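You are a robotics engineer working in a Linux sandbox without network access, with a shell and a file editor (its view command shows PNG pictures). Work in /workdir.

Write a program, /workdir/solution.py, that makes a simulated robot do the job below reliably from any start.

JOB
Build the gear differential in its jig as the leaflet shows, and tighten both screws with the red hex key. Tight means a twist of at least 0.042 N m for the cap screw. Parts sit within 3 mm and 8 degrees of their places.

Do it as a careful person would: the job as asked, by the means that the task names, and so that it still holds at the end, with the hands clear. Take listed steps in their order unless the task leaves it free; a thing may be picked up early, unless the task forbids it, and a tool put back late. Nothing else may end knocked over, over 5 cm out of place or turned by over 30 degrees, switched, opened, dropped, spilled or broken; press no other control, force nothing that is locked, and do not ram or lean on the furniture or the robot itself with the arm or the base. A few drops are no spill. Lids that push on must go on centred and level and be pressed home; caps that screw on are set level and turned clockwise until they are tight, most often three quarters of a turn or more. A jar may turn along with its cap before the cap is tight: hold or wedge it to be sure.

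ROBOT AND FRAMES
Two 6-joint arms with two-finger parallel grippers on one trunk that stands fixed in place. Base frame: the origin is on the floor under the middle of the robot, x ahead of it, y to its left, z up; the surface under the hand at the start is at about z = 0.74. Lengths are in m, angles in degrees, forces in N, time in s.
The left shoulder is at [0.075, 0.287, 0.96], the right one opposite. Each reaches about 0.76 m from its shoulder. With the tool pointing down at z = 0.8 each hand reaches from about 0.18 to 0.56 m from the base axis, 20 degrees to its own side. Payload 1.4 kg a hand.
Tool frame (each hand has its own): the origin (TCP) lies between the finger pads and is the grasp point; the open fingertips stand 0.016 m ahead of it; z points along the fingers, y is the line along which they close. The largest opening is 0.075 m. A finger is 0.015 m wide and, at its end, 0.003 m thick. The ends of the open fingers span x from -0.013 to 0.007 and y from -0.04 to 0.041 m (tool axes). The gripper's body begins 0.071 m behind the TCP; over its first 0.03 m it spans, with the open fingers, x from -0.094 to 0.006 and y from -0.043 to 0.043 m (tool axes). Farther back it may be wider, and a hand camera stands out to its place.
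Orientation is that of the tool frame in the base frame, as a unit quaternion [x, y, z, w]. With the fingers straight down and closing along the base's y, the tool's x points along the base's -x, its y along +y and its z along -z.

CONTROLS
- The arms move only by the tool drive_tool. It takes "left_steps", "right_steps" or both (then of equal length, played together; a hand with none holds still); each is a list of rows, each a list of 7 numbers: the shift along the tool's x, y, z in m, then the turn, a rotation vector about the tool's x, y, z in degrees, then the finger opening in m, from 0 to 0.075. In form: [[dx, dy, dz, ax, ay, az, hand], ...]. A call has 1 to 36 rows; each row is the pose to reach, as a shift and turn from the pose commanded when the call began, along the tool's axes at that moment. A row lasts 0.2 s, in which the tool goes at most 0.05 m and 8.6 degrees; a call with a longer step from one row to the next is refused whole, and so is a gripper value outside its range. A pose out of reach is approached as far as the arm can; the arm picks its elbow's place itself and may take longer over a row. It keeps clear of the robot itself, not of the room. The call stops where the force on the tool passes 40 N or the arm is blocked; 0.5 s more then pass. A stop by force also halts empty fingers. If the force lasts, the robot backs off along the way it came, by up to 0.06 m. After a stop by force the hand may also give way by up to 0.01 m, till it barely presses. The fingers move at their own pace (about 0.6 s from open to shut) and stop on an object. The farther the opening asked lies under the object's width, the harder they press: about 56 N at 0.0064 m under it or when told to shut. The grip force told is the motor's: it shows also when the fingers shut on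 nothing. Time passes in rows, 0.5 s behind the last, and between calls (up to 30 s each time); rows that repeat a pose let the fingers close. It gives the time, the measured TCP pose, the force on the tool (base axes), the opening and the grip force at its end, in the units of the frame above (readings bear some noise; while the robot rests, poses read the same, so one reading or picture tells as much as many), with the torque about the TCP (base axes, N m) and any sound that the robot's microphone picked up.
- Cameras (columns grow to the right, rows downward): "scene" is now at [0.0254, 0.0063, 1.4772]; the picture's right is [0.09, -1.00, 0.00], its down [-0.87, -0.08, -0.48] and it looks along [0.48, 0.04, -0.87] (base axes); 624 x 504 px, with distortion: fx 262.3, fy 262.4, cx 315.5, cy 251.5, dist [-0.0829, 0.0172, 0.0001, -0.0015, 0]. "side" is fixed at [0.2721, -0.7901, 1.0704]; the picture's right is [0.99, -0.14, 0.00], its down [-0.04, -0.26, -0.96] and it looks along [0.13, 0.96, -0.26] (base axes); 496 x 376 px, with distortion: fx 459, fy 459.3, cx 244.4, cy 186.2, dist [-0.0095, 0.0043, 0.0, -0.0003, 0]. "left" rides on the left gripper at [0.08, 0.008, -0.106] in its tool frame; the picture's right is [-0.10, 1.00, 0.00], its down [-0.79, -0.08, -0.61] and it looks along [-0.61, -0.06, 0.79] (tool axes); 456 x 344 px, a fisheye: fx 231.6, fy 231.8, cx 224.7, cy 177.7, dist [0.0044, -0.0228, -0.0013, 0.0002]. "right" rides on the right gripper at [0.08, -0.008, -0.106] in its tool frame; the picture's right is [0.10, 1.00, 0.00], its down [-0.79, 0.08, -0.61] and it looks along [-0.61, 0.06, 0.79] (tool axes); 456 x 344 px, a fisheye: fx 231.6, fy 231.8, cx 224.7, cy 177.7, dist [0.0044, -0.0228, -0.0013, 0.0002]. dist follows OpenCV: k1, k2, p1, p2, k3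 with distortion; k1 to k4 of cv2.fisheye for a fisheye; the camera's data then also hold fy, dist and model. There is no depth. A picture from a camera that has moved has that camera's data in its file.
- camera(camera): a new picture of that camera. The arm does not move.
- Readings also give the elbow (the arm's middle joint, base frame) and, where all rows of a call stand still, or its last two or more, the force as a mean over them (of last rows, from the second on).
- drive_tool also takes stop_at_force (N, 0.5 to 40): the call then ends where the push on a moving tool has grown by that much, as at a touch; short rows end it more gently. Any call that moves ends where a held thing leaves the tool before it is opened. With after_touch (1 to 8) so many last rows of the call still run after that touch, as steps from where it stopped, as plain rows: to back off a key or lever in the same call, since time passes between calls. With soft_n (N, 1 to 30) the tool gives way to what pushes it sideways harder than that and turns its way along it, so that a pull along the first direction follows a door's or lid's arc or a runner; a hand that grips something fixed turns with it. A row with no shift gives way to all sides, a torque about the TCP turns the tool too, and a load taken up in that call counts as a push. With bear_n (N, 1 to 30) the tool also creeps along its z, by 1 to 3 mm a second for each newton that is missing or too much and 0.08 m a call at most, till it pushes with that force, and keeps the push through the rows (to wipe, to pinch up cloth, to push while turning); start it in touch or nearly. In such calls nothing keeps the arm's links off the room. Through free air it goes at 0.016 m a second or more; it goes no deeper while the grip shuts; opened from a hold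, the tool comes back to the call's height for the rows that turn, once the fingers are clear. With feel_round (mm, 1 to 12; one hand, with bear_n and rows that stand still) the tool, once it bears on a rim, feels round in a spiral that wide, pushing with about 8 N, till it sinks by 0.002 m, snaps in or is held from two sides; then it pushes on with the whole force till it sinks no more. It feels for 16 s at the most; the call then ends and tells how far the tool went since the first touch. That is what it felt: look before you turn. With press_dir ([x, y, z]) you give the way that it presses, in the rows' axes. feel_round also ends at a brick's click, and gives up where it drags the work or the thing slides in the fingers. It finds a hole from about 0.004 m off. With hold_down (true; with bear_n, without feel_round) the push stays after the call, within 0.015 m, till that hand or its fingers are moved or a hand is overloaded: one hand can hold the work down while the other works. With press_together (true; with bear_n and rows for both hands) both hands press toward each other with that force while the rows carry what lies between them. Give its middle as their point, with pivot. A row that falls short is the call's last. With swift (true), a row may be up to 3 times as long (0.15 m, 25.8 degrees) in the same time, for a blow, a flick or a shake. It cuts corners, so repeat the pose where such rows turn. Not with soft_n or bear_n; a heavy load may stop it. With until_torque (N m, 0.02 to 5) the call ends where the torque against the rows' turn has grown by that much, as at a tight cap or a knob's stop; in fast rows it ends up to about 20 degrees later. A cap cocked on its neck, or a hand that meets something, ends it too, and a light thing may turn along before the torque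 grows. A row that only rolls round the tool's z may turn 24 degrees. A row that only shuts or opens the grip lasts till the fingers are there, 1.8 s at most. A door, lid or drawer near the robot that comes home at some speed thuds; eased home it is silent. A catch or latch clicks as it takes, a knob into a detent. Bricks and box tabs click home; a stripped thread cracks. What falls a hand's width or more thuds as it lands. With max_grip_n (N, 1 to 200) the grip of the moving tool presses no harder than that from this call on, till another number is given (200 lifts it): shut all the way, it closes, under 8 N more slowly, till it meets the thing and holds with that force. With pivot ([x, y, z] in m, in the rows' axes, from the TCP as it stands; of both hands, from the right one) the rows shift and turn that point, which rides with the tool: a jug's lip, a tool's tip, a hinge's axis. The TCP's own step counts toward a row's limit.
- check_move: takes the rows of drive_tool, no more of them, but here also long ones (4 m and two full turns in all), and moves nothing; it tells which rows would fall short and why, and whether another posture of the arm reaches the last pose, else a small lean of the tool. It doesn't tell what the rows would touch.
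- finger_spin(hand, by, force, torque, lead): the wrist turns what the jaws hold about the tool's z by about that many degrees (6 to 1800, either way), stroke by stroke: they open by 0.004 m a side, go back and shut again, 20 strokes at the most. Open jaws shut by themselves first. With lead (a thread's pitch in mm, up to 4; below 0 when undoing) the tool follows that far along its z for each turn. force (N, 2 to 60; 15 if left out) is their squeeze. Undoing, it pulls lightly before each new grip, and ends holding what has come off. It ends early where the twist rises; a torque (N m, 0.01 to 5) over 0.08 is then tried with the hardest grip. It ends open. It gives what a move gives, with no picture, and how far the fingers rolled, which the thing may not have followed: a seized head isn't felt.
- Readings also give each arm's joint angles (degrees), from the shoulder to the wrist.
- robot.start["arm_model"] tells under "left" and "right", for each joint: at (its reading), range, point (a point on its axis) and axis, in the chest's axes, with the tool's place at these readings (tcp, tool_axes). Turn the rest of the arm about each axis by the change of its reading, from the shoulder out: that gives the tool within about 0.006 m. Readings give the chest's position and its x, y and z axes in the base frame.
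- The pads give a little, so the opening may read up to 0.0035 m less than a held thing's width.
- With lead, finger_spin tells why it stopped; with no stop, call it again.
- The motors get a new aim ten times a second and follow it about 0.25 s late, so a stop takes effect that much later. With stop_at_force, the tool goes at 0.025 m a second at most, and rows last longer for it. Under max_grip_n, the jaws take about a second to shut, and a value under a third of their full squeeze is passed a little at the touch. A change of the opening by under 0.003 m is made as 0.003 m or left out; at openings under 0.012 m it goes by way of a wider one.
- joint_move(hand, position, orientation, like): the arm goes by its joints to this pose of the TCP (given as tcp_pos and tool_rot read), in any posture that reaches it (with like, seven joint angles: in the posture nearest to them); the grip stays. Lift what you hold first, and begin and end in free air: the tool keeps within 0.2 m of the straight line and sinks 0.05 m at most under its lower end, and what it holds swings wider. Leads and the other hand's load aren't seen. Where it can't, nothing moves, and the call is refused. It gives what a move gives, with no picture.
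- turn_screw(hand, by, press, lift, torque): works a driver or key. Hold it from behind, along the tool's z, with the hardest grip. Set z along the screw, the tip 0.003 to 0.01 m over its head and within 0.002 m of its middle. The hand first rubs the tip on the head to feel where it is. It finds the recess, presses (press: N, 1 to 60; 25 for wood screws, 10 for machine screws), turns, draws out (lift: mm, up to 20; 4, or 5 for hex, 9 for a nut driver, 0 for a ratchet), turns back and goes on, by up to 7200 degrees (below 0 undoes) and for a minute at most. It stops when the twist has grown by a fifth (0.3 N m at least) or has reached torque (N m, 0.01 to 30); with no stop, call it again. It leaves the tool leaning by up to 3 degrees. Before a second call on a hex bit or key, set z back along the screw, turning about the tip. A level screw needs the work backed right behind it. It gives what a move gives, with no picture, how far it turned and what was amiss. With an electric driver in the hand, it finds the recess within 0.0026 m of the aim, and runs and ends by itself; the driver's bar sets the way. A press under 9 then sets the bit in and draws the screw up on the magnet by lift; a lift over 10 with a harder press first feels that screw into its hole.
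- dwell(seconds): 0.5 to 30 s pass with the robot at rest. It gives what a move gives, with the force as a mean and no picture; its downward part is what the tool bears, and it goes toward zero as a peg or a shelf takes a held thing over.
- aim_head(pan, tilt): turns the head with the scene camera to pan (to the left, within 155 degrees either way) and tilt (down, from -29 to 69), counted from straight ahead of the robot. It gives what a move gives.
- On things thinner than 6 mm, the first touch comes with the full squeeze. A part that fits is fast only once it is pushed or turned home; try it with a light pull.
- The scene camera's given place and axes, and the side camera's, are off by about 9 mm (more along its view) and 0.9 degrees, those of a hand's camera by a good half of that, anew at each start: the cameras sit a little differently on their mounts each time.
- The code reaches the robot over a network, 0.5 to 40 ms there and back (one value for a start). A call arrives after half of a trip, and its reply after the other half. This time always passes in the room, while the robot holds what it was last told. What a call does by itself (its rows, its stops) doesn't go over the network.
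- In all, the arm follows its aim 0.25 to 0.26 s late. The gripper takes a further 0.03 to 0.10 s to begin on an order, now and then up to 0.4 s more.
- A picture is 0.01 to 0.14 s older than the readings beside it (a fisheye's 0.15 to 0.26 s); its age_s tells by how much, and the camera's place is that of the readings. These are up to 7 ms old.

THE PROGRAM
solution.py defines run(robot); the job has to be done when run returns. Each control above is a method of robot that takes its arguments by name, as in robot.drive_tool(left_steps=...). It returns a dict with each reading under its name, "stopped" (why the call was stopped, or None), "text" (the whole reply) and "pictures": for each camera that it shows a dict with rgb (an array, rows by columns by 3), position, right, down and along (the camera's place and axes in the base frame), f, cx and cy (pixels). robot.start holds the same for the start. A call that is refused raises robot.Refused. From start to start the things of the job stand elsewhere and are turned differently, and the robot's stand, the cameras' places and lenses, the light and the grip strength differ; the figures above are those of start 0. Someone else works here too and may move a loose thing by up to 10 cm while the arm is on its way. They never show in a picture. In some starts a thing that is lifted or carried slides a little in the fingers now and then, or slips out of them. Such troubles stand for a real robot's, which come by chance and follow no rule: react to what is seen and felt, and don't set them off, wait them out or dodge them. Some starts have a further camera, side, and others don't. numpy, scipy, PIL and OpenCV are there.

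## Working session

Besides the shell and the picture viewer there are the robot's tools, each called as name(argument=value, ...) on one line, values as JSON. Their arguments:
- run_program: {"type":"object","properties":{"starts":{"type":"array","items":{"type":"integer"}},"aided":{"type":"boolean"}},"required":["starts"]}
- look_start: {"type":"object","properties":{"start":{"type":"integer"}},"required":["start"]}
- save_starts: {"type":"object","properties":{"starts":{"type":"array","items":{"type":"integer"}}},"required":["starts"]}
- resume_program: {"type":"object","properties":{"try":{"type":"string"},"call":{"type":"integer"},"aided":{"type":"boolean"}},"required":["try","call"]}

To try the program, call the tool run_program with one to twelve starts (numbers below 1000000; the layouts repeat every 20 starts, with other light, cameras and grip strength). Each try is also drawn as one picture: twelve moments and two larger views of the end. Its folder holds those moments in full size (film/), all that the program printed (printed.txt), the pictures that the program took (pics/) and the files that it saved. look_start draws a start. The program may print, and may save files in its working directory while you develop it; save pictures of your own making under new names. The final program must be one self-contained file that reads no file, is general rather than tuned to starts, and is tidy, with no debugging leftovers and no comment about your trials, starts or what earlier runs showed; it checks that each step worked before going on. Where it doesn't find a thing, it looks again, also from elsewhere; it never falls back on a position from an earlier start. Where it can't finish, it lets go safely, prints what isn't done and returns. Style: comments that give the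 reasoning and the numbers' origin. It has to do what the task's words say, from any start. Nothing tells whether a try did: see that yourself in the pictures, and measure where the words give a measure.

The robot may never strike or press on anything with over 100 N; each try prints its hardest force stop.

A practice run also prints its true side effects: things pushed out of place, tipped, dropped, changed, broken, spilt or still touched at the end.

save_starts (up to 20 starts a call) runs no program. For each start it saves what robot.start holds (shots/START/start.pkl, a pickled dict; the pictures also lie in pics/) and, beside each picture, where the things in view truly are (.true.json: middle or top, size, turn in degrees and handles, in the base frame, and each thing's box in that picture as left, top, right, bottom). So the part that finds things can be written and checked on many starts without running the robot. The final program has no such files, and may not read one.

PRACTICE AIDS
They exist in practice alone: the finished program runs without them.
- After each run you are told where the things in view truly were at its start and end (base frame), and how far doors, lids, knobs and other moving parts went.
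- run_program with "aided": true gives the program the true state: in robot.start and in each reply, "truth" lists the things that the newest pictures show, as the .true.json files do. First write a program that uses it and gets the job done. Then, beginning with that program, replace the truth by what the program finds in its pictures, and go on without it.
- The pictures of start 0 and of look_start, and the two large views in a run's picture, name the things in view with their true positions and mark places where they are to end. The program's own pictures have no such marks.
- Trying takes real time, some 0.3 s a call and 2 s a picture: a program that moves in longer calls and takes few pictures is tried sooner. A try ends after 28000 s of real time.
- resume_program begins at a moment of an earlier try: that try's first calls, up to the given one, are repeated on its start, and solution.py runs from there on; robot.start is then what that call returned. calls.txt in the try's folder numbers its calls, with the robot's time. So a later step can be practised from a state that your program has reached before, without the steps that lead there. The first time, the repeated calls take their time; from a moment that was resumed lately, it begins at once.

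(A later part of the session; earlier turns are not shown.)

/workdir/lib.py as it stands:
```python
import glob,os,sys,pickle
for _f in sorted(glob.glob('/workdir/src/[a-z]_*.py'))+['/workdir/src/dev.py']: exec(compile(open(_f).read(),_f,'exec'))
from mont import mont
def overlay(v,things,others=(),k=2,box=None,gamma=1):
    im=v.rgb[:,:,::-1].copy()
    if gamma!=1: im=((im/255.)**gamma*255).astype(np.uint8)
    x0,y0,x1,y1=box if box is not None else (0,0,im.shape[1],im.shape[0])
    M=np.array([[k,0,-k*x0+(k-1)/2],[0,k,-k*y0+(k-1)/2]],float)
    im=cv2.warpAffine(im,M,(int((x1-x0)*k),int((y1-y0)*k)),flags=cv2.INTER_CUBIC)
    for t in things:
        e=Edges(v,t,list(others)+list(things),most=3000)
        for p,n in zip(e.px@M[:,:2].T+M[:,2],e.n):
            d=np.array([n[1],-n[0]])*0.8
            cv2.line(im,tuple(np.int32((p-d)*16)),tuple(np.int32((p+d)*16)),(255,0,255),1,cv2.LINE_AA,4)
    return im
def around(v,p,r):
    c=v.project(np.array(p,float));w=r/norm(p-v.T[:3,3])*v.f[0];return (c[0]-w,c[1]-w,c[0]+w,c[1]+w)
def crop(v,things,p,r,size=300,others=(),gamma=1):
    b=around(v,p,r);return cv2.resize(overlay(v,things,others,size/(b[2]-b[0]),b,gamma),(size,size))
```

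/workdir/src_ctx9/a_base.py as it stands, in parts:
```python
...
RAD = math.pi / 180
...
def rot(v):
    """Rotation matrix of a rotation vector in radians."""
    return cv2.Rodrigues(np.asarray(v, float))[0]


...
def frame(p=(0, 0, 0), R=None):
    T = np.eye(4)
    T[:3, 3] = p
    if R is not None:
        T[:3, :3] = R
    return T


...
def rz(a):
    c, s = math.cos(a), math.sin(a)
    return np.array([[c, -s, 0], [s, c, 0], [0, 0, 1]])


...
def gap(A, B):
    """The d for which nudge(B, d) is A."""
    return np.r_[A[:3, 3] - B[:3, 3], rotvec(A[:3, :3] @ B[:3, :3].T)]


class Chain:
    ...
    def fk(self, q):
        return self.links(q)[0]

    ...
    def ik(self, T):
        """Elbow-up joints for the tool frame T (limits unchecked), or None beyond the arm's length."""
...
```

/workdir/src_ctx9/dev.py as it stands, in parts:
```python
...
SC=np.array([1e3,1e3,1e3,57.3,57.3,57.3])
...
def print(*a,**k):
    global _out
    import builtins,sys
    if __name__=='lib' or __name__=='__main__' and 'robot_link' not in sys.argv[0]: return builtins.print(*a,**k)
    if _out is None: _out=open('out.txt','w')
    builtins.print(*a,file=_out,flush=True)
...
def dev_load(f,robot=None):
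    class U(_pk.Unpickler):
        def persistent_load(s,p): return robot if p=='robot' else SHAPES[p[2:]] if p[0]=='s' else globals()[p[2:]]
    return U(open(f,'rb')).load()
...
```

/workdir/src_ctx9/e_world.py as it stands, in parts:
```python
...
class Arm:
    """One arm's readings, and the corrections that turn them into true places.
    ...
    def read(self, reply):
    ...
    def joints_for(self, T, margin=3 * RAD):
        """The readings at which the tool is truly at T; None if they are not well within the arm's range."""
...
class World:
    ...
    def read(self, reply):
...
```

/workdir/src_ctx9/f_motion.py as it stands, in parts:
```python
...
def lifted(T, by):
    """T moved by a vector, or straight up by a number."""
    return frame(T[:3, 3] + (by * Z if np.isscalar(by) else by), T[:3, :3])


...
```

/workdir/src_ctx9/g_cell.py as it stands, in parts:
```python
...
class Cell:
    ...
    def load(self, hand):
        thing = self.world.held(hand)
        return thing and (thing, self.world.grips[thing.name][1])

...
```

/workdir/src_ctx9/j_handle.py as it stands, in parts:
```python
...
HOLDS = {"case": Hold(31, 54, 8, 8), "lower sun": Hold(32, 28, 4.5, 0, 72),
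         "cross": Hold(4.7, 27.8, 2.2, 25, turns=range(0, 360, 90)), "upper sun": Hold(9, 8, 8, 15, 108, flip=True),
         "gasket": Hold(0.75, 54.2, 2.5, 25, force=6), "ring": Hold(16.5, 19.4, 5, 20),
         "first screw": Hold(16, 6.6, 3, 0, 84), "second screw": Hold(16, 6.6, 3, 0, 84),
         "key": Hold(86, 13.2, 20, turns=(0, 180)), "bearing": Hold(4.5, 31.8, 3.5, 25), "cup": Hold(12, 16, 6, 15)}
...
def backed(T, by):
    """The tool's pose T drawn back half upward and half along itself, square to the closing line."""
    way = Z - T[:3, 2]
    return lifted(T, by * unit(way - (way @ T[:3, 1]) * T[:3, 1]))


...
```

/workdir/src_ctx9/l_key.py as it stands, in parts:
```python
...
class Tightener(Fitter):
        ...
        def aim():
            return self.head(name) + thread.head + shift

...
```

```bash
cd /workdir; cat > t42.py <<'E'
from lib import *
import sys,json
class R:
    Refused=Exception;n=0;truth={};t=0
c=dev_load('runs/037_start104/cp_second_screw.pkl',R())
key=c.things['key'];hold=HOLDS['key'];hand=c.right
print(hand.chain.l,hand.chain.tip,hand.fix[6:12]*SC, key.T[:3,2])
def f(T):
    q=hand.joints_for(T,-0.05)
    return '-' if q is None else str((q/RAD).round())
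for tw in (0,-15,15,-25,25):
  for lean in (-50,-30,0,30,50):
    grip=hold.grip(180,lean);T=key.T@frame(R=rz(tw*RAD))@grip
    print(tw,lean,f(T),f(backed(T,.05)),f(lifted(T,.045)))
for s in range(20):
    for f_ in glob.glob('shots/%d/**/*scene*.true.json'%s,recursive=True)[:1]:
        d=json.load(open(f_));d=d if isinstance(d,list) else d.get('things',d)
        print(s,[(t['name'][:12],t.get('centre',t.get('top')),t['yaw']) for t in d if 'key' in t['name'] or 'jig' in t['name']])
E
python3 t42.py; grep -h "THING key" runs/03[67]*/out.txt | cut -c1-120
```

```text
[0.02  0.264 0.252 0.074] [0.044 0.    0.166] [-23.713   0.64   -4.152  -0.123  -0.401  -0.326] [-0.002 -0.002  1.   ]
0 -50 - - -
0 -30 - - -
0 0 [-4. 65. 41. 80. -2. 82.] - -
0 30 [ 5. 66. 38. 83. 28. 93.] - -
0 50 - - -
-15 -50 [-17.  66.  59.  63. -52.  83.] [-19.  64.  54.  74. -52.  79.] [-17.  62.  57.  70. -52.  83.]
-15 -30 [-13.  60.  60.  65. -32.  89.] [-15.  57.  54.  74. -32.  87.] [-13.  57.  55.  72. -32.  89.]
-15 0 [-4. 60. 50. 75. -2. 97.] [-4. 60. 38. 87. -2. 97.] [-4. 60. 40. 85. -2. 97.]
-15 30 - - -
-15 50 - - -
15 -50 - - -
15 -30 - - -
15 0 [-4. 72. 26. 87. -2. 67.] - -
15 30 [ 5. 57. 56. 66. 28. 75.] [ 7. 55. 47. 77. 28. 77.] [ 5. 56. 47. 76. 28. 75.]
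15 50 [11. 56. 62. 61. 48. 80.] [14. 55. 55. 73. 48. 84.] [11. 54. 56. 69. 48. 80.]
-25 -50 [-17.  56.  80.  41. -52.  99.] [-19.  52.  77.  51. -52.  95.] [-17.  51.  78.  48. -52.  99.]
-25 -30 [-13.  53.  74.  52. -31. 100.] [-14.  49.  70.  61. -32.  99.] [-13.  49.  70.  60. -31. 100.]
-25 0 [ -4.  57.  55.  73.  -2. 107.] [ -4.  57.  45.  84.  -2. 107.] [ -4.  56.  46.  82.  -2. 107.]
-25 30 - - -
-25 50 - - -
25 -50 - - -
25 -30 - - -
25 0 - - -
25 30 [ 5. 53. 64. 57. 26. 64.] [ 6. 50. 58. 66. 26. 65.] [ 5. 51. 57. 66. 26. 64.]
25 50 [11. 49. 77. 42. 46. 65.] [13. 45. 73. 52. 47. 69.] [11. 45. 73. 50. 46. 65.]
0 [('red hex key', [0.389, -0.218, 0.795], -90.0), ('differential', [0.355, 0.02, 0.761], -90.0)]
1 [('red hex key', [0.397, -0.229, 0.795], -85.0), ('differential', [0.355, 0.02, 0.761], -90.0)]
2 [('red hex key', [0.419, -0.293, 0.795], -88.0), ('differential', [0.355, -0.03, 0.761], -90.0)]
3 [('red hex key', [0.413, -0.272, 0.795], -95.0), ('differential', [0.355, -0.03, 0.761], -90.0)]
4 [('red hex key', [0.545, -0.292, 0.795], -89.0), ('differential', [0.505, -0.03, 0.761], -90.0)]
5 [('red hex key', [0.484, -0.327, 0.795], -84.0), ('differential', [0.455, -0.08, 0.761], -90.0)]
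6 [('red hex key', [0.511, -0.151, 0.795], -93.0), ('differential', [0.455, 0.12, 0.761], -90.0)]
7 [('red hex key', [0.433, -0.241, 0.795], -90.0), ('differential', [0.355, 0.02, 0.761], -90.0)]
8 [('red hex key', [0.494, -0.144, 0.795], -93.0)]
9 [('differential', [0.455, 0.12, 0.761], -90.0), ('red hex key', [0.521, -0.141, 0.795], -82.0)]
10 [('red hex key', [0.461, -0.215, 0.795], -91.0), ('differential', [0.405, 0.02, 0.761], -90.0)]
11 [('differential', [0.355, -0.03, 0.761], -90.0), ('red hex key', [0.422, -0.291, 0.795], -89.0)]
12 [('red hex key', [0.46, -0.338, 0.795], -90.0), ('differential', [0.405, -0.08, 0.761], -90.0)]
13 [('red hex key', [0.395, -0.269, 0.795], -88.0), ('differential', [0.355, -0.03, 0.761], -90.0)]
14 [('differential', [0.405, 0.07, 0.761], -90.0), ('red hex key', [0.467, -0.191, 0.795], -88.0)]
15 [('red hex key', [0.421, -0.285, 0.795], -90.0), ('differential', [0.355, -0.03, 0.761], -90.0)]
16 [('red hex key', [0.41, -0.188, 0.795], -90.0), ('differential', [0.355, 0.07, 0.761], -90.0)]
17 [('red hex key', [0.41, -0.238, 0.795], -90.0), ('differential', [0.355, 0.02, 0.761], -90.0)]
18 [('red hex key', [0.512, -0.273, 0.795], -89.0), ('differential', [0.505, -0.03, 0.761], -90.0)]
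19 [('red hex key', [0.38, -0.176, 0.795], -91.0), ('differential', [0.355, 0.07, 0.761], -90.0)]
  THING key found 0.88 [ 397.7 -227.7  793.6] tilt 0 yaw 95 | truth [-0.7 -1.3  1.4] tilt 0 yaw -85
  THING key found 0.83 [ 397.6 -228.   793.3] tilt 0 yaw 94 | truth [-0.6 -1.   1.7] tilt 0 yaw -85
  THING key placed [ 398.4 -228.4  795. ] tilt 0 yaw 93 | truth [-0.4 -0.6  0. ] tilt 1 yaw -88
  THING key found 0.74 [ 419.7 -292.1  794.6] tilt 3 yaw 92 | truth [-0.7 -0.9  0.4] tilt 0 yaw -88
  THING key found 0.72 [ 419.1 -291.9  793.2] tilt 0 yaw 92 | truth [-0.1 -1.1  1.8] tilt 0 yaw -88
  THING key placed [ 419.7 -292.3  794.5] tilt 0 yaw 90 | truth [-0.7 -0.7  0.5] tilt 1 yaw -90
  THING key found 0.98 [ 545.5 -291.7  793.7] tilt 0 yaw 91 | truth [-0.5 -0.3  1.3] tilt 0 yaw -89
  THING key found 0.90 [ 511.6 -150.4  793.3] tilt 0 yaw 87 | truth [-0.6 -0.6  1.7] tilt 0 yaw -93
  THING key found 0.76 [ 511.2 -150.2  793.1] tilt 0 yaw 87 | truth [-0.2 -0.8  1.9] tilt 0 yaw -93
  THING key placed [ 510.6 -150.3  795. ] tilt 0 yaw 87 | truth [ 71.4 165.3 -48. ] tilt 90 yaw 84 BAD
  THING key found 0.87 [582.5  13.6 749.6] tilt 93 yaw 83 | truth [-0.5  1.4 -2.6] tilt 90 yaw 84
  THING key found 0.87 [583.1  14.8 748.5] tilt 93 yaw 83 | truth [-1.1  0.2 -1.5] tilt 90 yaw 84
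  THING key found 0.75 [583.4  14.9 748.7] tilt 94 yaw 83 | truth [-1.4  0.1 -1.7] tilt 90 yaw 84
  THING key found 0.77 [583.3  15.1 748.9] tilt 94 yaw 83 | truth [-1.3 -0.1 -1.9] tilt 90 yaw 84
  THING key found 0.99 [ 432.4 -240.5  793.7] tilt 0 yaw 90 | truth [ 0.6 -0.5  1.3] tilt 0 yaw -90
  THING key found 0.88 [ 432.6 -240.6  793.4] tilt 0 yaw 90 | truth [ 0.4 -0.4  1.6] tilt 0 yaw -90
  THING key placed [ 432.8 -240.8  794.5] tilt 0 yaw 90 | truth [-0.8 -0.2  0.5] tilt 0 yaw -90
  THING key found 0.95 [ 460.3 -337.8  793.4] tilt 0 yaw 90 | truth [-0.3 -0.2  1.6] tilt 0 yaw -90
  THING key found 0.84 [ 460.4 -337.3  792.9] tilt 0 yaw 90 | truth [-0.4 -0.7  2.1] tilt 0 yaw -90
  THING key placed [ 460.3 -338.1  794.3] tilt 0 yaw 89 | truth [-0.3  0.1  0.7] tilt 0 yaw -91
  THING key found 0.98 [ 421.8 -285.1  793.4] tilt 0 yaw 90 | truth [-0.8  0.1  1.6] tilt 0 yaw -90
  THING key found 0.95 [ 430.3 -285.4  793.3] tilt 11 yaw 90 | truth [-9.3  0.4  1.7] tilt 0 yaw -90 BAD
  THING key placed [ 424.  -284.6  793.9] tilt 0 yaw 89 | truth [-0.  -0.4  1.1] tilt 1 yaw -91
  THING key found 1.02 [ 380.1 -176.2  793.6] tilt 0 yaw 89 | truth [-0.1  0.2  1.4] tilt 0 yaw -91
  THING key found 0.99 [ 380.1 -176.1  793.2] tilt 0 yaw 89 | truth [-0.1  0.1  1.8] tilt 0 yaw -91
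  THING key placed [ 380.2 -176.1  794.4] tilt 0 yaw 89 | truth [-0.2  0.1  0.6] tilt 0 yaw -91
  THING key found 1.03 [ 389.2 -218.5  793. ] tilt 0 yaw 90 | truth [-0.2  0.5  2. ] tilt 0 yaw -90
  THING key found 0.96 [ 389.3 -218.   793.3] tilt 0 yaw 90 | truth [-0.3 -0.   1.7] tilt 0 yaw -90
  THING key placed [ 389.  -217.9  794.4] tilt 0 yaw 92 | truth [-0.  -0.1  0.6] tilt 1 yaw -88
  THING key found 0.98 [ 389.5 -217.6  793.6] tilt 0 yaw 92 | truth [-0.5 -0.4  1.4] tilt 1 yaw -88
  THING key found 1.01 [ 418.4 -292.3  793.6] tilt 0 yaw 93 | truth [0.6 0.3 1.4] tilt 0 yaw -88
  THING key found 0.96 [ 418.9 -292.4  793. ] tilt 0 yaw 92 | truth [0.1 0.4 2. ] tilt 0 yaw -88
  THING key found 0.93 [ 413.1 -271.5  793.8] tilt 0 yaw 86 | truth [-0.1 -0.5  1.2] tilt 0 yaw -95
  THING key found 0.93 [ 413.3 -271.4  793.3] tilt 1 yaw 85 | truth [-0.3 -0.6  1.7] tilt 0 yaw -95
  THING key placed [ 412.6 -270.1  794.4] tilt 0 yaw 86 | truth [ 0.4 -0.9  0.6] tilt 2 yaw -94
  THING key found 0.98 [ 545.2 -291.5  793.7] tilt 0 yaw 91 | truth [-0.2 -0.5  1.3] tilt 0 yaw -89
  THING key found 0.80 [ 546.6 -291.5  793.5] tilt 0 yaw 93 | truth [-0.6 -0.5  1.5] tilt 1 yaw -85
  THING key found 0.84 [ 546.8 -291.6  793.4] tilt 0 yaw 94 | truth [-0.8 -0.4  1.6] tilt 1 yaw -85
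  THING key found 0.83 [ 546.7 -291.6  793.4] tilt 0 yaw 93 | truth [-0.7 -0.4  1.6] tilt 1 yaw -85
  THING key found 0.82 [ 546.8 -291.6  793.5] tilt 0 yaw 93 | truth [-0.8 -0.4  1.5] tilt 1 yaw -85
  THING key found 0.83 [ 546.7 -291.6  793.4] tilt 0 yaw 93 | truth [-0.7 -0.4  1.6] tilt 1 yaw -85
  THING key found 0.83 [ 546.8 -291.6  793.5] tilt 0 yaw 93 | truth [-0.8 -0.4  1.5] tilt 1 yaw -85
  THING key found 0.83 [ 546.8 -291.5  793.4] tilt 0 yaw 94 | truth [-0.8 -0.5  1.6] tilt 1 yaw -85
  THING key found 0.83 [ 546.6 -291.7  793.5] tilt 0 yaw 93 | truth [-0.6 -0.3  1.5] tilt 1 yaw -85
  THING key found 0.82 [ 546.8 -291.6  793.4] tilt 0 yaw 93 | truth [-0.8 -0.4  1.6] tilt 1 yaw -85
  THING key found 0.82 [ 546.8 -291.5  793.4] tilt 0 yaw 93 | truth [-0.8 -0.5  1.6] tilt 1 yaw -85
  THING key found 0.83 [ 546.7 -291.7  793.5] tilt 0 yaw 93 | truth [-0.7 -0.3  1.5] tilt 1 yaw -85
  THING key found 0.84 [ 546.8 -291.6  793.4] tilt 0 yaw 93 | truth [-0.8 -0.4  1.6] tilt 1 yaw -85
  THING key found 0.95 [ 510.7 -150.6  793.8] tilt 0 yaw 87 | truth [ 0.3 -0.4  1.2] tilt 0 yaw -93
  THING key found 0.89 [ 520.9 -140.1  793.5] tilt 0 yaw 99 | truth [ 0.1 -0.9  1.5] tilt 0 yaw -82
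  THING key found 0.90 [ 422.5 -291.1  793.3] tilt 0 yaw 92 | truth [-0.5  0.1  1.7] tilt 0 yaw -89
  THING key found 0.82 [ 422.8 -291.1  792.7] tilt 0 yaw 91 | truth [-0.8  0.1  2.3] tilt 0 yaw -89
  THING key found 0.94 [ 395.  -269.2  793.7] tilt 1 yaw 92 | truth [0.  0.2 1.3] tilt 0 yaw -88
  THING key found 0.66 [ 511.4 -272.2  793.6] tilt 0 yaw 93 | truth [ 0.6 -0.8  1.4] tilt 0 yaw -89
  THING key found 0.68 [ 519.4 -272.1  793.6] tilt 10 yaw 91 | truth [-7.4 -0.9  1.4] tilt 0 yaw -89 BAD
  THING key found 0.91 [ 380.  -175.7  793.6] tilt 0 yaw 90 | truth [-0.  -0.3  1.4] tilt 0 yaw -91
  THING key found 0.85 [ 380.3 -175.9  793.1] tilt 0 yaw 90 | truth [-0.3 -0.1  1.9] tilt 0 yaw -91
  THING key found 0.87 [547.1  76.2 746.2] tilt 91 yaw -7 | truth [-0.1 -1.2  0.8] tilt 90 yaw 173
  THING key found 0.66 [547.7  76.  745. ] tilt 90 yaw -7 | truth [-0.7 -1.   2. ] tilt 90 yaw 173
  THING key found 0.50 [538.2  80.5 757.7] tilt 98 yaw 4 | truth [  8.8  -5.5 -10.7] tilt 90 yaw 173 BAD
  THING key found 0.70 [546.4  77.3 745.3] tilt 87 yaw -5 | truth [ 0.6 -2.3  1.7] tilt 90 yaw 173
  THING key found 0.50 [538.2  82.9 757.7] tilt 94 yaw 4 | truth [  8.8  -7.9 -10.7] tilt 90 yaw 173 BAD
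  THING key found 0.86 [547.1  76.3 745.8] tilt 90 yaw -7 | truth [-0.1 -1.3  1.2] tilt 90 yaw 173
  THING key found 0.70 [547.5  76.3 744.8] tilt 90 yaw -6 | truth [-0.5 -1.3  2.2] tilt 90 yaw 173
  THING key found 0.56 [541.5  80.2 750.4] tilt 89 yaw 1 | truth [ 5.5 -5.2 -3.4] tilt 90 yaw 173 BAD
  THING key found 0.54 [546.6  81.6 753.1] tilt 90 yaw 169 | truth [ 0.4 -6.6 -6.1] tilt 90 yaw 173 BAD
  THING key found 0.67 [546.1  78.9 747.3] tilt 87 yaw -6 | truth [ 0.9 -3.9 -0.3] tilt 90 yaw 173 BAD
  THING key found 0.48 [553.   40.5 763.2] tilt 60 yaw 24 | truth [ -6.   34.5 -16.2] tilt 90 yaw 173 BAD
  THING key found 0.58 [547.   76.2 745.1] tilt 90 yaw -6 | truth [ 0.  -1.2  1.9] tilt 90 yaw 173
  THING key found 0.66 [547.5  75.9 744. ] tilt 89 yaw -6 | truth [-0.5 -0.9  3. ] tilt 90 yaw 173
  THING key found 0.50 [543.6  80.4 748.1] tilt 81 yaw -1 | truth [ 3.4 -5.4 -1.1] tilt 90 yaw 173 BAD
  THING key found 0.58 [548.3  74.8 742. ] tilt 86 yaw -7 | truth [-1.3  0.2  5. ] tilt 90 yaw 173 BAD
  THING key found 0.85 [547.2  76.1 745.8] tilt 90 yaw -7 | truth [-0.2 -1.1  1.2] tilt 90 yaw 173
  THING key found 0.70 [547.8  76.  744.5] tilt 90 yaw -7 | truth [-0.8 -1.   2.5] tilt 90 yaw 173
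  THING key found 0.65 [547.2  77.3 746. ] tilt 88 yaw -7 | truth [-0.2 -2.3  1. ] tilt 90 yaw 173
```

```bash
cd /workdir; sed -n 790,830p runs/037_start119/out.txt | cut -c1-170; sed -n 660,677p runs/037_start118/out.txt | cut -c1-170
```

```text
 look 878 right flange board 0.87|jig 0.59|gear board 0.92|ring 0.61|case 0.14 
  settle gives up 4 [ 0.05 -0.19 -0.4  -0.03 -0.05 -3.91]
 feel  131  135 head [-1.  -0.8 -4.5] shift [0. 0. 0.] hover [0.5 1.  3.7] off [-0.8 -0.2 -2.1]
     101 [ 1.3 -1.7 -1.3] lag 0.27 ex 0.04 in [3.1 2.1 3.8] [-0.02 -0.02  0.02]
      71 [ 0.9 -1.7 -2.3] lag 0.42 ex 0.11 in [ 0.6 -0.2  1.8] [ 0.   -0.02  0.05]
      41 [ 0.4 -1.2 -2.8] lag 0.10 ex -0.07 in [-2.2 -2.4  5.4] [-0.01  0.    0.08]
       8 [ 1.1 -0.8 -2.9] lag 0.22 ex 0.05 in [-2.3 -1.8  4.6] [0.01 0.05 0.05]
   misses 0 run 0.37
    truth [('cap', 0.813, 46.0, 0), ('red', 0.873, -171.0, 1)]
 look 891 right flange board 0.86|jig 0.63|gear board 0.93|ring 0.63|case 0.17 
  settle 6 [ 0.08 -0.07  0.69 -0.06 -0.1  -0.42]
 feel  131  131 head [-1.2 -0.8 -4.7] shift [0. 0. 0.] hover [0.5 0.9 2.6] off [-0.4 -0.1 -2.2]
     101 [ 1.6 -1.5 -1.1] lag -0.06 ex -0.14 in [2.1 3.4 3.8] [-0.03  0.02  0.03]
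      71 [ 1.4 -1.3 -1.3] lag 0.13 ex -0.06 in [1.8 2.8 1.3] [-0.02 -0.02  0.  ]
      41 [ 0.9 -1.2 -2.9] lag 0.04 ex -0.09 in [-2.4 -2.8  2.4] [0.03 0.   0.06]
       8 [ 1.2 -0.4 -2.8] lag 0.26 ex 0.07 in [-1.  -2.1  5.4] [0.   0.03 0.03]
   misses 0 run 0.42
    truth [('cap', 0.813, -73.0, 0), ('red', 0.874, -171.0, 1)]
 look 907 right flange board 0.87|jig 0.62|gear board 0.93|ring 0.64|case 0.18 
  settle gives up 4 [-0.13  0.14  1.04  0.56 -0.38 -0.5 ]
 feel  131  132 head [-1.4 -0.9 -4.9] shift [0. 0. 0.] hover [0.7 0.7 2.3] off [-0.8 -1.4 -3.7]
   misses 1 run 0.42
    truth [('cap', 0.813, -73.0, 0), ('red', 0.874, -51.0, 4)]
 look 915 right jig 0.74|gear board 0.92|ring 0.63|case 0.65 
 look 917 left gear board 0.95|jig 0.73|flange board 0.97|key 0.76 [ 1.7  2.8 -1.9  3.5 -2.1 -0.2] v2.8 m2 
 look 918 right jig 0.76|gear board 0.93|ring 0.62|case 0.65 
   observed [ 3.4  5.8 -1.6  3.5 -2.  -0.1] at point [ 2.3  4.  -1.6]
 look 921 right flange board 0.82|jig 0.82|gear board 0.92|ring 0.62|case 0.21 
 look 923 left gear board 0.94|jig 0.73|flange board 0.97|key 0.64 [ 0.8 -0.1  2.1 -0.1 -0.1 -0.2] v1.2 m8 
 look 924 right flange board 0.88|jig 0.78 [-0.3 -1.4 -0.6 -0.3  0.1 -0.1] v0.5 m26|gear board 0.95 [-0.7 -0.4 -2.1 -0.3  0.1  0. ] v0.4 m33|ring 0.61|case 0.23 
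   observed [ 0.4 -0.6  0.6 -0.2 -0.2 -0.2] at point [ 0.3 -0.5  0.5]
sweep first screw right [481. 361.]
 look 927 right jig 0.76|gear board 0.94|ring 0.67|case 0.33 
  settle 7 [-0.11 -0.44  1.17  0.03  0.63 -1.1 ]
 feel  451   92 head [-0.  -0.  -3.7] shift [0.  1.8 0. ] hover [0.7 1.5 4. ] off [-2.4  0.7 -1. ]
glide off right [-0.04   1.096 -2.486  1.409  0.017  0.005] None t: 1578.7

 look 939 right jig 0.82|gear board 0.92|ring 0.68|case 0.48 
  settle 7 [ -9.79 -14.22  -5.21  -0.93   1.52   1.58]
 feel  437   76 head [-0.  -0.  -4.7] shift [0. 0. 0.] hover [21.5 31.  14. ] off [16.  22.9 -9.3]
the right arm can't reach there; trying again
  settle 5 [-0.05 -0.09  0.8  -0.98  0.43 -0.68]
 look 566 right flange board 0.91|jig 0.73|ring 0.74|case 0.47|gear board 0.89 
   watch 0.29 0.36 [-0.1  1.4  2.4  3.9  0.   0. ] None 
   watch 0.29 0.49 [ 0.1  2.7  0.2  7.3 -0.1  0.1] (np.int64(484), np.float64(0.7582644628099173)) SLIP
 look 567 right flange board 0.88|jig 0.73|ring 0.76|case 0.44|gear board 0.89 
   watch 0.44 0.63 [0.  0.8 0.1 3.6 0.  0. ] (np.int64(181), np.float64(0.4861878453038674)) 
 look 569 left gear board 0.95|jig 0.80|flange board 0.97 
 look 571 left gear board 0.97|jig 0.78|flange board 0.97|second screw 0.84 [ 0.1 -3.   3.   2.3 -0.2 -0. ] v4.7 m1 
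 look 572 right flange board 0.89|jig 0.75|ring 0.72|case 0.51|gear board 0.90 
   watch 0.40 0.54 [-0.   0.5  0.7  1.7 -0.   0. ] None 
   observed [-0.1 -2.   3.7  6.1  0.4  0.1] at point [-0.1 -2.   3.7]
  settle 7 [-1.08  0.33 -3.81 -1.29  3.05 -6.93]
   hover 0 [ 1.5  0.9 15.2  1.4 -2.9  7.2]
 touch [ 1.2  0.6 13.1  1.2 -2.8  7.2]
glide off right [-0.063 -1.577 -0.182 -4.37   1.739  1.035] None t: 1104.1

 down [22.6  8.6 17.1  2.  -5.9 -1.1] [-12.2  -7.3   6.2]
the right arm can't reach there; trying again
```

```bash
cd /workdir; cat jl.py; python3 jl.py 037_start119 925 950 2>&1 | cut -c1-200;  python3 jl.py 037_start118 572 586 2>&1 | cut -c1-200
```

```text
import sys,pickle,numpy as np
run,a,b,h=sys.argv[1],int(sys.argv[2]),int(sys.argv[3]),sys.argv[4]
import glob
f=open(glob.glob('runs/%s*'%run)[0]+'/log.pkl','rb');i=-1
while True:
    try: n,k,r,_=pickle.load(f)
    except EOFError: break
    i+=1
    if i>b: break
    if i>=a and n!='camera':
        tr=[(t['name'][:3],t['centre'],t['yaw'],t['tilt']) for t in r.get('truth',[]) if len(sys.argv)>5 and sys.argv[5] in t['name']]
        print(i,n[:5],len(k.get(h+'_steps',[])),'t%.1f'%r['t'],r[h+'_joint angles'],r[h+'_tcp_pos'],r[h+'_ft_force'],r[h+'_opening'],r[h+'_grip_force'],(r['stopped'] or '')[:40],tr or '')
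Traceback (most recent call last):
  File "/workdir/jl.py", line 2, in <module>
    run,a,b,h=sys.argv[1],int(sys.argv[2]),int(sys.argv[3]),sys.argv[4]
                                                            ~~~~~~~~^^^
IndexError: list index out of range
Traceback (most recent call last):
  File "/workdir/jl.py", line 2, in <module>
    run,a,b,h=sys.argv[1],int(sys.argv[2]),int(sys.argv[3]),sys.argv[4]
                                                            ~~~~~~~~^^^
IndexError: list index out of range
```

```bash
cd /workdir; python3 jl.py 037_start119 925 950 right | cut -c1-200;  python3 jl.py 037_start118 572 586 right | cut -c1-200; grep -n "glide off" runs/037*/out.txt | cut -c1-120 | head -40
```

```text
925 drive 0 t1561.1 [55.9, 53.9, 0.0, 36.5, 80.1, 79.3, -66.5] [0.3482, 0.1105, 0.9296] [-2.6, -2.4, -0.4] 0.0131 52.8  
926 drive 10 t1563.8 [55.6, 56.9, 0.0, 34.5, 77.1, 82.4, -37.4] [0.3471, 0.1114, 0.9136] [1.0, 1.5, 1.2] 0.0131 52.9  
928 drive 3 t1565.2 [55.7, 56.2, 0.0, 36.2, 75.7, 83.0, -37.4] [0.3482, 0.1115, 0.9122] [-0.4, -0.6, -0.5] 0.0131 52.8  
929 drive 5 t1566.8 [55.7, 55.1, 0.0, 35.5, 75.8, 82.6, -40.0] [0.3507, 0.115, 0.9251] [-1.0, -0.2, -0.3] 0.0131 52.9  
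930 drive 5 t1568.3 [55.8, 56.4, 0.0, 35.2, 75.8, 83.6, -37.1] [0.3506, 0.113, 0.915] [-1.4, -0.9, -1.3] 0.0131 53.2  
931 drive 5 t1569.8 [55.8, 56.2, 0.0, 33.7, 76.4, 83.6, -35.8] [0.351, 0.1152, 0.9233] [-0.9, -2.0, -1.9] 0.0131 53.3  
932 drive 3 t1570.9 [55.8, 57.4, 0.0, 33.6, 77.2, 83.7, -35.8] [0.3487, 0.1118, 0.9137] [1.9, 2.2, 1.0] 0.0131 52.9  
933 drive 5 t1572.5 [55.8, 55.9, 0.0, 36.3, 76.1, 83.0, -38.4] [0.3477, 0.1106, 0.914] [0.8, 0.7, 0.1] 0.0131 53.0  
934 drive 3 t1573.6 [55.7, 55.4, 0.0, 36.9, 74.9, 82.9, -38.1] [0.3493, 0.1132, 0.9159] [0.2, -1.2, -1.0] 0.0131 52.6  
935 drive 3 t1574.7 [55.8, 55.5, 0.0, 36.7, 75.0, 83.1, -37.3] [0.3491, 0.1131, 0.916] [0.3, 0.9, -1.1] 0.0131 53.0  
936 drive 2 t1575.7 [55.8, 55.9, 0.0, 37.1, 75.2, 83.0, -37.4] [0.3467, 0.1119, 0.9107] [-2.1, -3.4, -0.5] 0.0131 52.9  
937 drive 12 t1578.7 [55.8, 57.6, 0.0, 32.1, 78.5, 83.0, -37.4] [0.3477, 0.1124, 0.9184] [1.1, 2.4, 0.8] 0.0131 52.9  
938 drive 9 t1581.0 [55.0, 56.3, 0.0, 35.6, 74.6, 84.4, -24.0] [0.3502, 0.1117, 0.9139] [1.1, 2.5, 1.9] 0.0131 52.8  
940 drive 5 t1582.8 [55.1, 56.3, 0.0, 34.0, 75.3, 85.6, -22.0] [0.3524, 0.1121, 0.9216] [0.8, 2.1, 0.7] 0.0131 53.0  
941 drive 5 t1584.3 [55.1, 58.3, 0.0, 31.7, 77.2, 85.6, -21.9] [0.3504, 0.111, 0.9149] [0.7, 2.2, 0.8] 0.0131 53.0  
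942 drive 3 t1585.4 [55.2, 58.1, 0.0, 29.9, 77.8, 85.7, -21.7] [0.3523, 0.1133, 0.9245] [-3.2, -2.7, -1.1] 0.0131 52.7  
943 drive 5 t1586.9 [55.2, 59.6, 0.0, 28.9, 78.9, 85.7, -22.1] [0.3511, 0.1115, 0.9159] [-0.5, -3.0, -0.6] 0.0131 53.6  
944 drive 3 t1588.1 [55.2, 59.4, 0.0, 28.2, 79.2, 85.7, -22.0] [0.3515, 0.1124, 0.9203] [-0.8, -2.7, -0.9] 0.0131 52.3  
945 drive 5 t1589.6 [55.2, 61.9, 0.0, 25.2, 79.9, 85.7, -22.2] [0.3539, 0.1157, 0.913] [1.3, 0.9, 0.5] 0.0131 52.5  
946 drive 5 t1591.1 [55.2, 61.7, 0.0, 23.9, 79.1, 85.7, -22.2] [0.3581, 0.1215, 0.92] [-1.5, -1.6, -0.5] 0.0131 53.2  
947 drive 5 t1592.7 [55.1, 63.2, 0.0, 19.9, 78.2, 85.6, -22.4] [0.3667, 0.133, 0.9265] [-0.8, -1.1, 0.2] 0.0131 53.5  
948 drive 2 t1593.6 [55.2, 64.8, 0.0, 22.1, 77.6, 85.7, -22.4] [0.3634, 0.1293, 0.9024] [-1.2, -2.8, -0.6] 0.0131 53.3  
949 drive 11 t1597.0 [54.5, 55.9, 0.0, 32.8, 76.2, 87.3, -8.7] [0.3506, 0.1103, 0.9306] [-1.5, -0.9, 0.2] 0.0131 52.8  
573 drive 0 t1061.9 [29.4, 55.2, 0.0, 52.8, 61.0, 76.3, -60.2] [0.5063, -0.0459, 0.8483] [1.8, 0.7, -0.1] 0.0055 57.1  
574 drive 6 t1063.6 [34.1, 61.5, 0.0, 41.6, 69.7, 89.1, -56.5] [0.5016, -0.0417, 0.8473] [-0.2, -0.6, 0.4] 0.0055 56.7  
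575 drive 5 t1065.2 [34.2, 61.6, 0.0, 41.4, 69.8, 88.7, -61.8] [0.505, -0.0399, 0.8471] [0.9, 1.2, -0.1] 0.0055 57.0  
576 drive 3 t1066.3 [34.3, 61.5, 0.0, 42.0, 69.6, 89.0, -61.7] [0.5041, -0.0413, 0.8455] [-3.1, -2.4, -0.8] 0.0055 56.5  
577 drive 3 t1067.5 [34.3, 61.7, 0.0, 41.7, 69.5, 89.3, -61.0] [0.5046, -0.0409, 0.8451] [2.9, 0.6, 1.5] 0.0055 56.8  
578 drive 3 t1068.6 [34.2, 61.6, 0.0, 42.1, 69.4, 89.3, -61.3] [0.5045, -0.0416, 0.8448] [-2.3, -2.2, -0.6] 0.0055 57.1  
579 drive 5 t1070.2 [34.2, 61.6, 0.0, 41.8, 69.5, 89.2, -62.4] [0.5053, -0.0413, 0.8452] [-0.5, 0.2, 0.0] 0.0055 57.5  
580 drive 3 t1071.5 [34.2, 61.6, 0.0, 41.7, 69.7, 89.1, -62.2] [0.5052, -0.0413, 0.8464] [-0.9, -2.5, -0.7] 0.0055 57.1  
581 drive 3 t1072.7 [34.2, 61.8, 0.0, 41.3, 69.9, 88.9, -62.4] [0.505, -0.0405, 0.8457] [3.0, 1.3, 2.6] 0.0055 56.1  
582 drive 2 t1073.6 [34.3, 62.0, 0.0, 41.5, 69.7, 89.1, -62.4] [0.5047, -0.0407, 0.8436] [1.0, 0.7, 4.4] 0.0055 57.0  
583 drive 36 t1081.5 [34.2, 66.8, 0.0, 32.3, 75.4, 89.4, -58.6] [0.5059, -0.0409, 0.8427] [-0.7, -0.4, 2.5] 0.0055 57.1  
584 drive 36 t1089.2 [34.1, 68.7, 0.0, 28.6, 77.5, 89.4, -57.8] [0.5065, -0.0409, 0.8423] [-0.9, 0.3, 3.5] 0.0055 57.0  
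585 drive 36 t1097.0 [33.9, 70.5, 0.0, 24.8, 78.3, 89.5, -55.9] [0.5115, -0.0385, 0.8433] [-6.3, -4.5, 3.1] 0.0055 56.5  
586 drive 33 t1104.1 [33.8, 71.9, 0.0, 21.2, 77.0, 90.4, -54.6] [0.5252, -0.0335, 0.8481] [-12.2, -7.3, 6.2] 0.0055 56.8  
runs/037_start118/out.txt:674:glide off right [-0.063 -1.577 -0.182 -4.37   1.739  1.035] None t: 1104.1
runs/037_start119/out.txt:825:glide off right [-0.04   1.096 -2.486  1.409  0.017  0.005] None t: 1578.7
```

```bash
cd /workdir; cat > t43.py <<'E'
from lib import *
import sys
run,h,a,b=sys.argv[1],sys.argv[2],int(sys.argv[3]),int(sys.argv[4])
f=open('runs/%s/log.pkl'%run,'rb');i=-1;aim=None;rows=[]
while True:
    try: n,k,r,_=pickle.load(f)
    except EOFError: break
    i+=1
    if i==0:
        for p in r['pictures'].values(): p['rgb']=cv2.imdecode(p['rgb'],1)
        arm=Arm(r,h)
    if n=='camera' or i>b: continue
    arm.read(r)
    if n=='joint_move' and k['hand']==h: aim=frame(k['position'],Rotation.from_quat(k['orientation']).as_matrix());print(i,'resync')
    if n=='drive_tool' and h+'_steps' in k and aim is not None:
        P=[aim@frame(s[:3],rot(np.array(s[3:6])*RAD)) for s in k[h+'_steps']];aim=P[-1]
        if r['stopped']: aim=None;print(i,'stop');continue
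        q=arm.chain.ik(aim)
        if q is not None:
            rows.append(np.r_[i,arm.q/RAD,(arm.q-q)/RAD,gap(arm.chain.fk(arm.q),aim)[:3]*1e3])
            if i>=a: print(i,len(P),(arm.q/RAD).round(1),'meas-cmd',((arm.q-q)/RAD).round(1),'elbow cmds',[round(arm.chain.ik(T)[2]/RAD,1) for T in P if arm.chain.ik(T) is not None][-6:])
R=np.array(rows)
for lo in range(20,140,10):
    m=(R[:,3]>=lo)&(R[:,3]<lo+10)
    if m.sum(): print('elbow',lo,m.sum(),np.median(R[m,7:],0).round(2))
for lo in range(0,b,100):
    m=(R[:,0]>=lo)&(R[:,0]<lo+100)
    if m.sum(): print('call',lo,m.sum(),np.median(R[m,3]).round(),np.median(R[m,7:],0).round(2))
E
python3 t43.py 037_start119 right 925 949 | cut -c1-200
```

```text
3 resync
926 10 [ 55.6  56.9  34.5  77.1  -7.6 -37.4] meas-cmd [ 0.2  0.7  0.1  0.1  0.  -0. ] elbow cmds [np.float64(34.6), np.float64(34.3), np.float64(34.1), np.float64(34.1), np.float64(34.1), np.float64(3
928 3 [ 55.7  56.2  36.2  75.7  -7.  -37.4] meas-cmd [ 0.1 -0.4  1.7 -0.7  0.   0. ] elbow cmds [np.float64(34.5), np.float64(34.5), np.float64(34.5)]
929 5 [ 55.7  55.1  35.5  75.8  -7.4 -40. ] meas-cmd [ 0.  -0.5 -0.7  0.1  0.   0.1] elbow cmds [np.float64(36.2), np.float64(36.2), np.float64(36.2), np.float64(36.2), np.float64(36.2)]
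930 5 [ 55.8  56.4  35.2  75.8  -6.4 -37.1] meas-cmd [ 0.   0.4 -0.3  0.   0.3  0. ] elbow cmds [np.float64(35.5), np.float64(35.5), np.float64(35.5), np.float64(35.5), np.float64(35.5)]
931 5 [ 55.8  56.2  33.7  76.4  -6.4 -35.8] meas-cmd [ 0.   0.  -1.5  0.6 -0.  -0.1] elbow cmds [np.float64(35.2), np.float64(35.2), np.float64(35.2), np.float64(35.2), np.float64(35.2)]
932 3 [ 55.8  57.4  33.6  77.2  -6.3 -35.8] meas-cmd [ 0.   0.5 -0.1  0.4  0.1  0. ] elbow cmds [np.float64(33.7), np.float64(33.7), np.float64(33.7)]
933 5 [ 55.8  55.9  36.3  76.1  -7.  -38.4] meas-cmd [-0.  -1.1  2.7 -1.1  0.  -0. ] elbow cmds [np.float64(33.6), np.float64(33.6), np.float64(33.6), np.float64(33.6), np.float64(33.6)]
934 3 [ 55.7  55.4  36.9  74.9  -7.1 -38.1] meas-cmd [-0.  -0.2  0.6 -0.5 -0.1  0. ] elbow cmds [np.float64(36.3), np.float64(36.3), np.float64(36.3)]
935 3 [ 55.8  55.5  36.7  75.   -6.9 -37.3] meas-cmd [ 0.   0.1 -0.2  0.1  0.   0.2] elbow cmds [np.float64(36.9), np.float64(36.9), np.float64(36.9)]
936 2 [ 55.9  55.9  37.1  75.2  -7.  -37.4] meas-cmd [ 0.1 -1.7 -0.2 -0.2 -0.  -0.1] elbow cmds [np.float64(36.9), np.float64(37.3)]
937 12 [ 55.8  57.6  32.1  78.5  -7.  -37.4] meas-cmd [-0.   1.1 -2.5  1.4  0.   0. ] elbow cmds [np.float64(34.7), np.float64(34.4), np.float64(34.3), np.float64(34.3), np.float64(34.3), np.float64(3
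938 9 [ 55.   56.3  35.6  74.6  -5.6 -24. ] meas-cmd [ 0.1  1.  -1.2  0.2 -0.2  0. ] elbow cmds [np.float64(36.9), np.float64(36.6), np.float64(36.5), np.float64(36.5), np.float64(36.5), np.float64(36
940 5 [ 55.1  56.3  34.   75.3  -4.4 -22. ] meas-cmd [ 0.1 -0.  -1.6  0.7  0.1 -0.2] elbow cmds [np.float64(35.6), np.float64(35.6), np.float64(35.6), np.float64(35.6), np.float64(35.6)]
941 5 [ 55.2  58.3  31.7  77.2  -4.4 -21.9] meas-cmd [ 0.1  1.2 -2.3  1.4 -0.   0. ] elbow cmds [np.float64(34.0), np.float64(34.0), np.float64(34.0), np.float64(34.0), np.float64(34.0)]
942 3 [ 55.2  58.1  29.9  77.8  -4.3 -21.7] meas-cmd [ 0.  -0.2 -1.8  0.6 -0.  -0.1] elbow cmds [np.float64(31.7), np.float64(31.7), np.float64(31.7)]
943 5 [ 55.2  59.6  28.9  78.9  -4.3 -22.1] meas-cmd [ 0.   0.4 -1.   0.5 -0.  -0. ] elbow cmds [np.float64(29.9), np.float64(29.9), np.float64(29.9), np.float64(29.9), np.float64(29.9)]
944 3 [ 55.2  59.4  28.2  79.2  -4.3 -22. ] meas-cmd [ 0.  -0.5 -0.7  0.3 -0.  -0. ] elbow cmds [np.float64(28.9), np.float64(28.9), np.float64(28.9)]
945 5 [ 55.2  61.9  25.2  79.9  -4.3 -22.2] meas-cmd [ 0.   1.7 -3.   0.5  0.  -0. ] elbow cmds [np.float64(28.2), np.float64(28.2), np.float64(28.2), np.float64(28.2), np.float64(28.2)]
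946 5 [ 55.2  61.7  23.9  79.1  -4.3 -22.2] meas-cmd [-0.  -0.1 -1.3 -2.   0.   0. ] elbow cmds [np.float64(25.2), np.float64(25.2), np.float64(25.2), np.float64(25.2), np.float64(25.2)]
947 5 [ 55.1  63.2  19.9  78.2  -4.4 -22.4] meas-cmd [-0.1  1.  -4.  -3.8 -0.1 -0.1] elbow cmds [np.float64(23.9), np.float64(23.9), np.float64(23.9), np.float64(23.9), np.float64(23.9)]
948 2 [ 55.2  64.8  22.1  77.6  -4.3 -22.4] meas-cmd [ 0.1 -1.7  1.6 -1.5  0.2 -0.1] elbow cmds [np.float64(20.1), np.float64(20.5)]
949 11 [54.5 55.9 32.8 76.2 -2.7 -8.7] meas-cmd [ 0.2 -0.5 -0.6 -0.1  0.1 -0. ] elbow cmds [np.float64(31.2), np.float64(32.9), np.float64(33.7), np.float64(33.7), np.float64(33.7), np.float64(33.4)]
elbow 20 6 [ 0.01 -0.16 -1.14  0.4  -0.   -0.02  1.6   2.81  7.08]
elbow 30 18 [ 0.04 -0.   -0.23  0.08  0.03  0.    0.18  0.53  0.49]
elbow 40 181 [ 0.01 -0.   -0.08  0.    0.   -0.01  0.03  0.03  0.12]
elbow 50 80 [ 0.03 -0.03 -0.01 -0.08 -0.06 -0.04 -0.01  0.23  0.74]
elbow 60 54 [ 0.01 -0.    0.01 -0.   -0.   -0.01 -0.19 -0.04 -0.16]
elbow 70 4 [-0.02  0.1  -0.06 -0.09 -0.08 -0.12 -1.05 -0.6  -1.12]
elbow 80 32 [ 0.01 -0.05  0.01 -0.08 -0.    0.01 -0.03  0.24  0.02]
elbow 90 8 [-0.01 -0.06 -0.04 -0.03 -0.   -0.    0.29 -0.09  0.59]
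elbow 100 17 [ 0.05 -0.02  0.02  0.01  0.04  0.    0.03  0.4   0.07]
elbow 110 32 [-0.   -0.02  0.    0.    0.01 -0.    0.17  0.01  0.18]
elbow 120 7 [ 0.06  0.06 -0.1   0.16 -0.2  -0.11 -0.72  0.25 -1.04]
call 0 15 105.0 [-0.    0.    0.07  0.12  0.01 -0.02 -0.38 -0.05  0.14]
call 200 10 109.0 [-0.   -0.   -0.03 -0.1  -0.   -0.1   0.04 -0.02 -0.27]
call 300 37 62.0 [-0.    0.04  0.01 -0.09 -0.02 -0.01 -0.33 -0.07 -0.29]
call 400 28 64.0 [ 0.02 -0.07  0.01 -0.05  0.03  0.    0.02 -0.01  0.63]
call 500 62 107.0 [ 0.01 -0.03  0.   -0.01  0.   -0.    0.08  0.11  0.2 ]
call 600 78 59.0 [ 0.   -0.    0.    0.   -0.    0.   -0.01 -0.03 -0.02]
call 700 83 48.0 [ 0.01 -0.   -0.04 -0.06 -0.03 -0.02  0.1  -0.03  0.14]
call 800 91 46.0 [ 0.03 -0.01 -0.12 -0.01 -0.01 -0.03 -0.08  0.21  0.28]
call 900 37 36.0 [ 0.02  0.04 -0.58  0.14  0.   -0.01  0.24  0.81  1.33]
```

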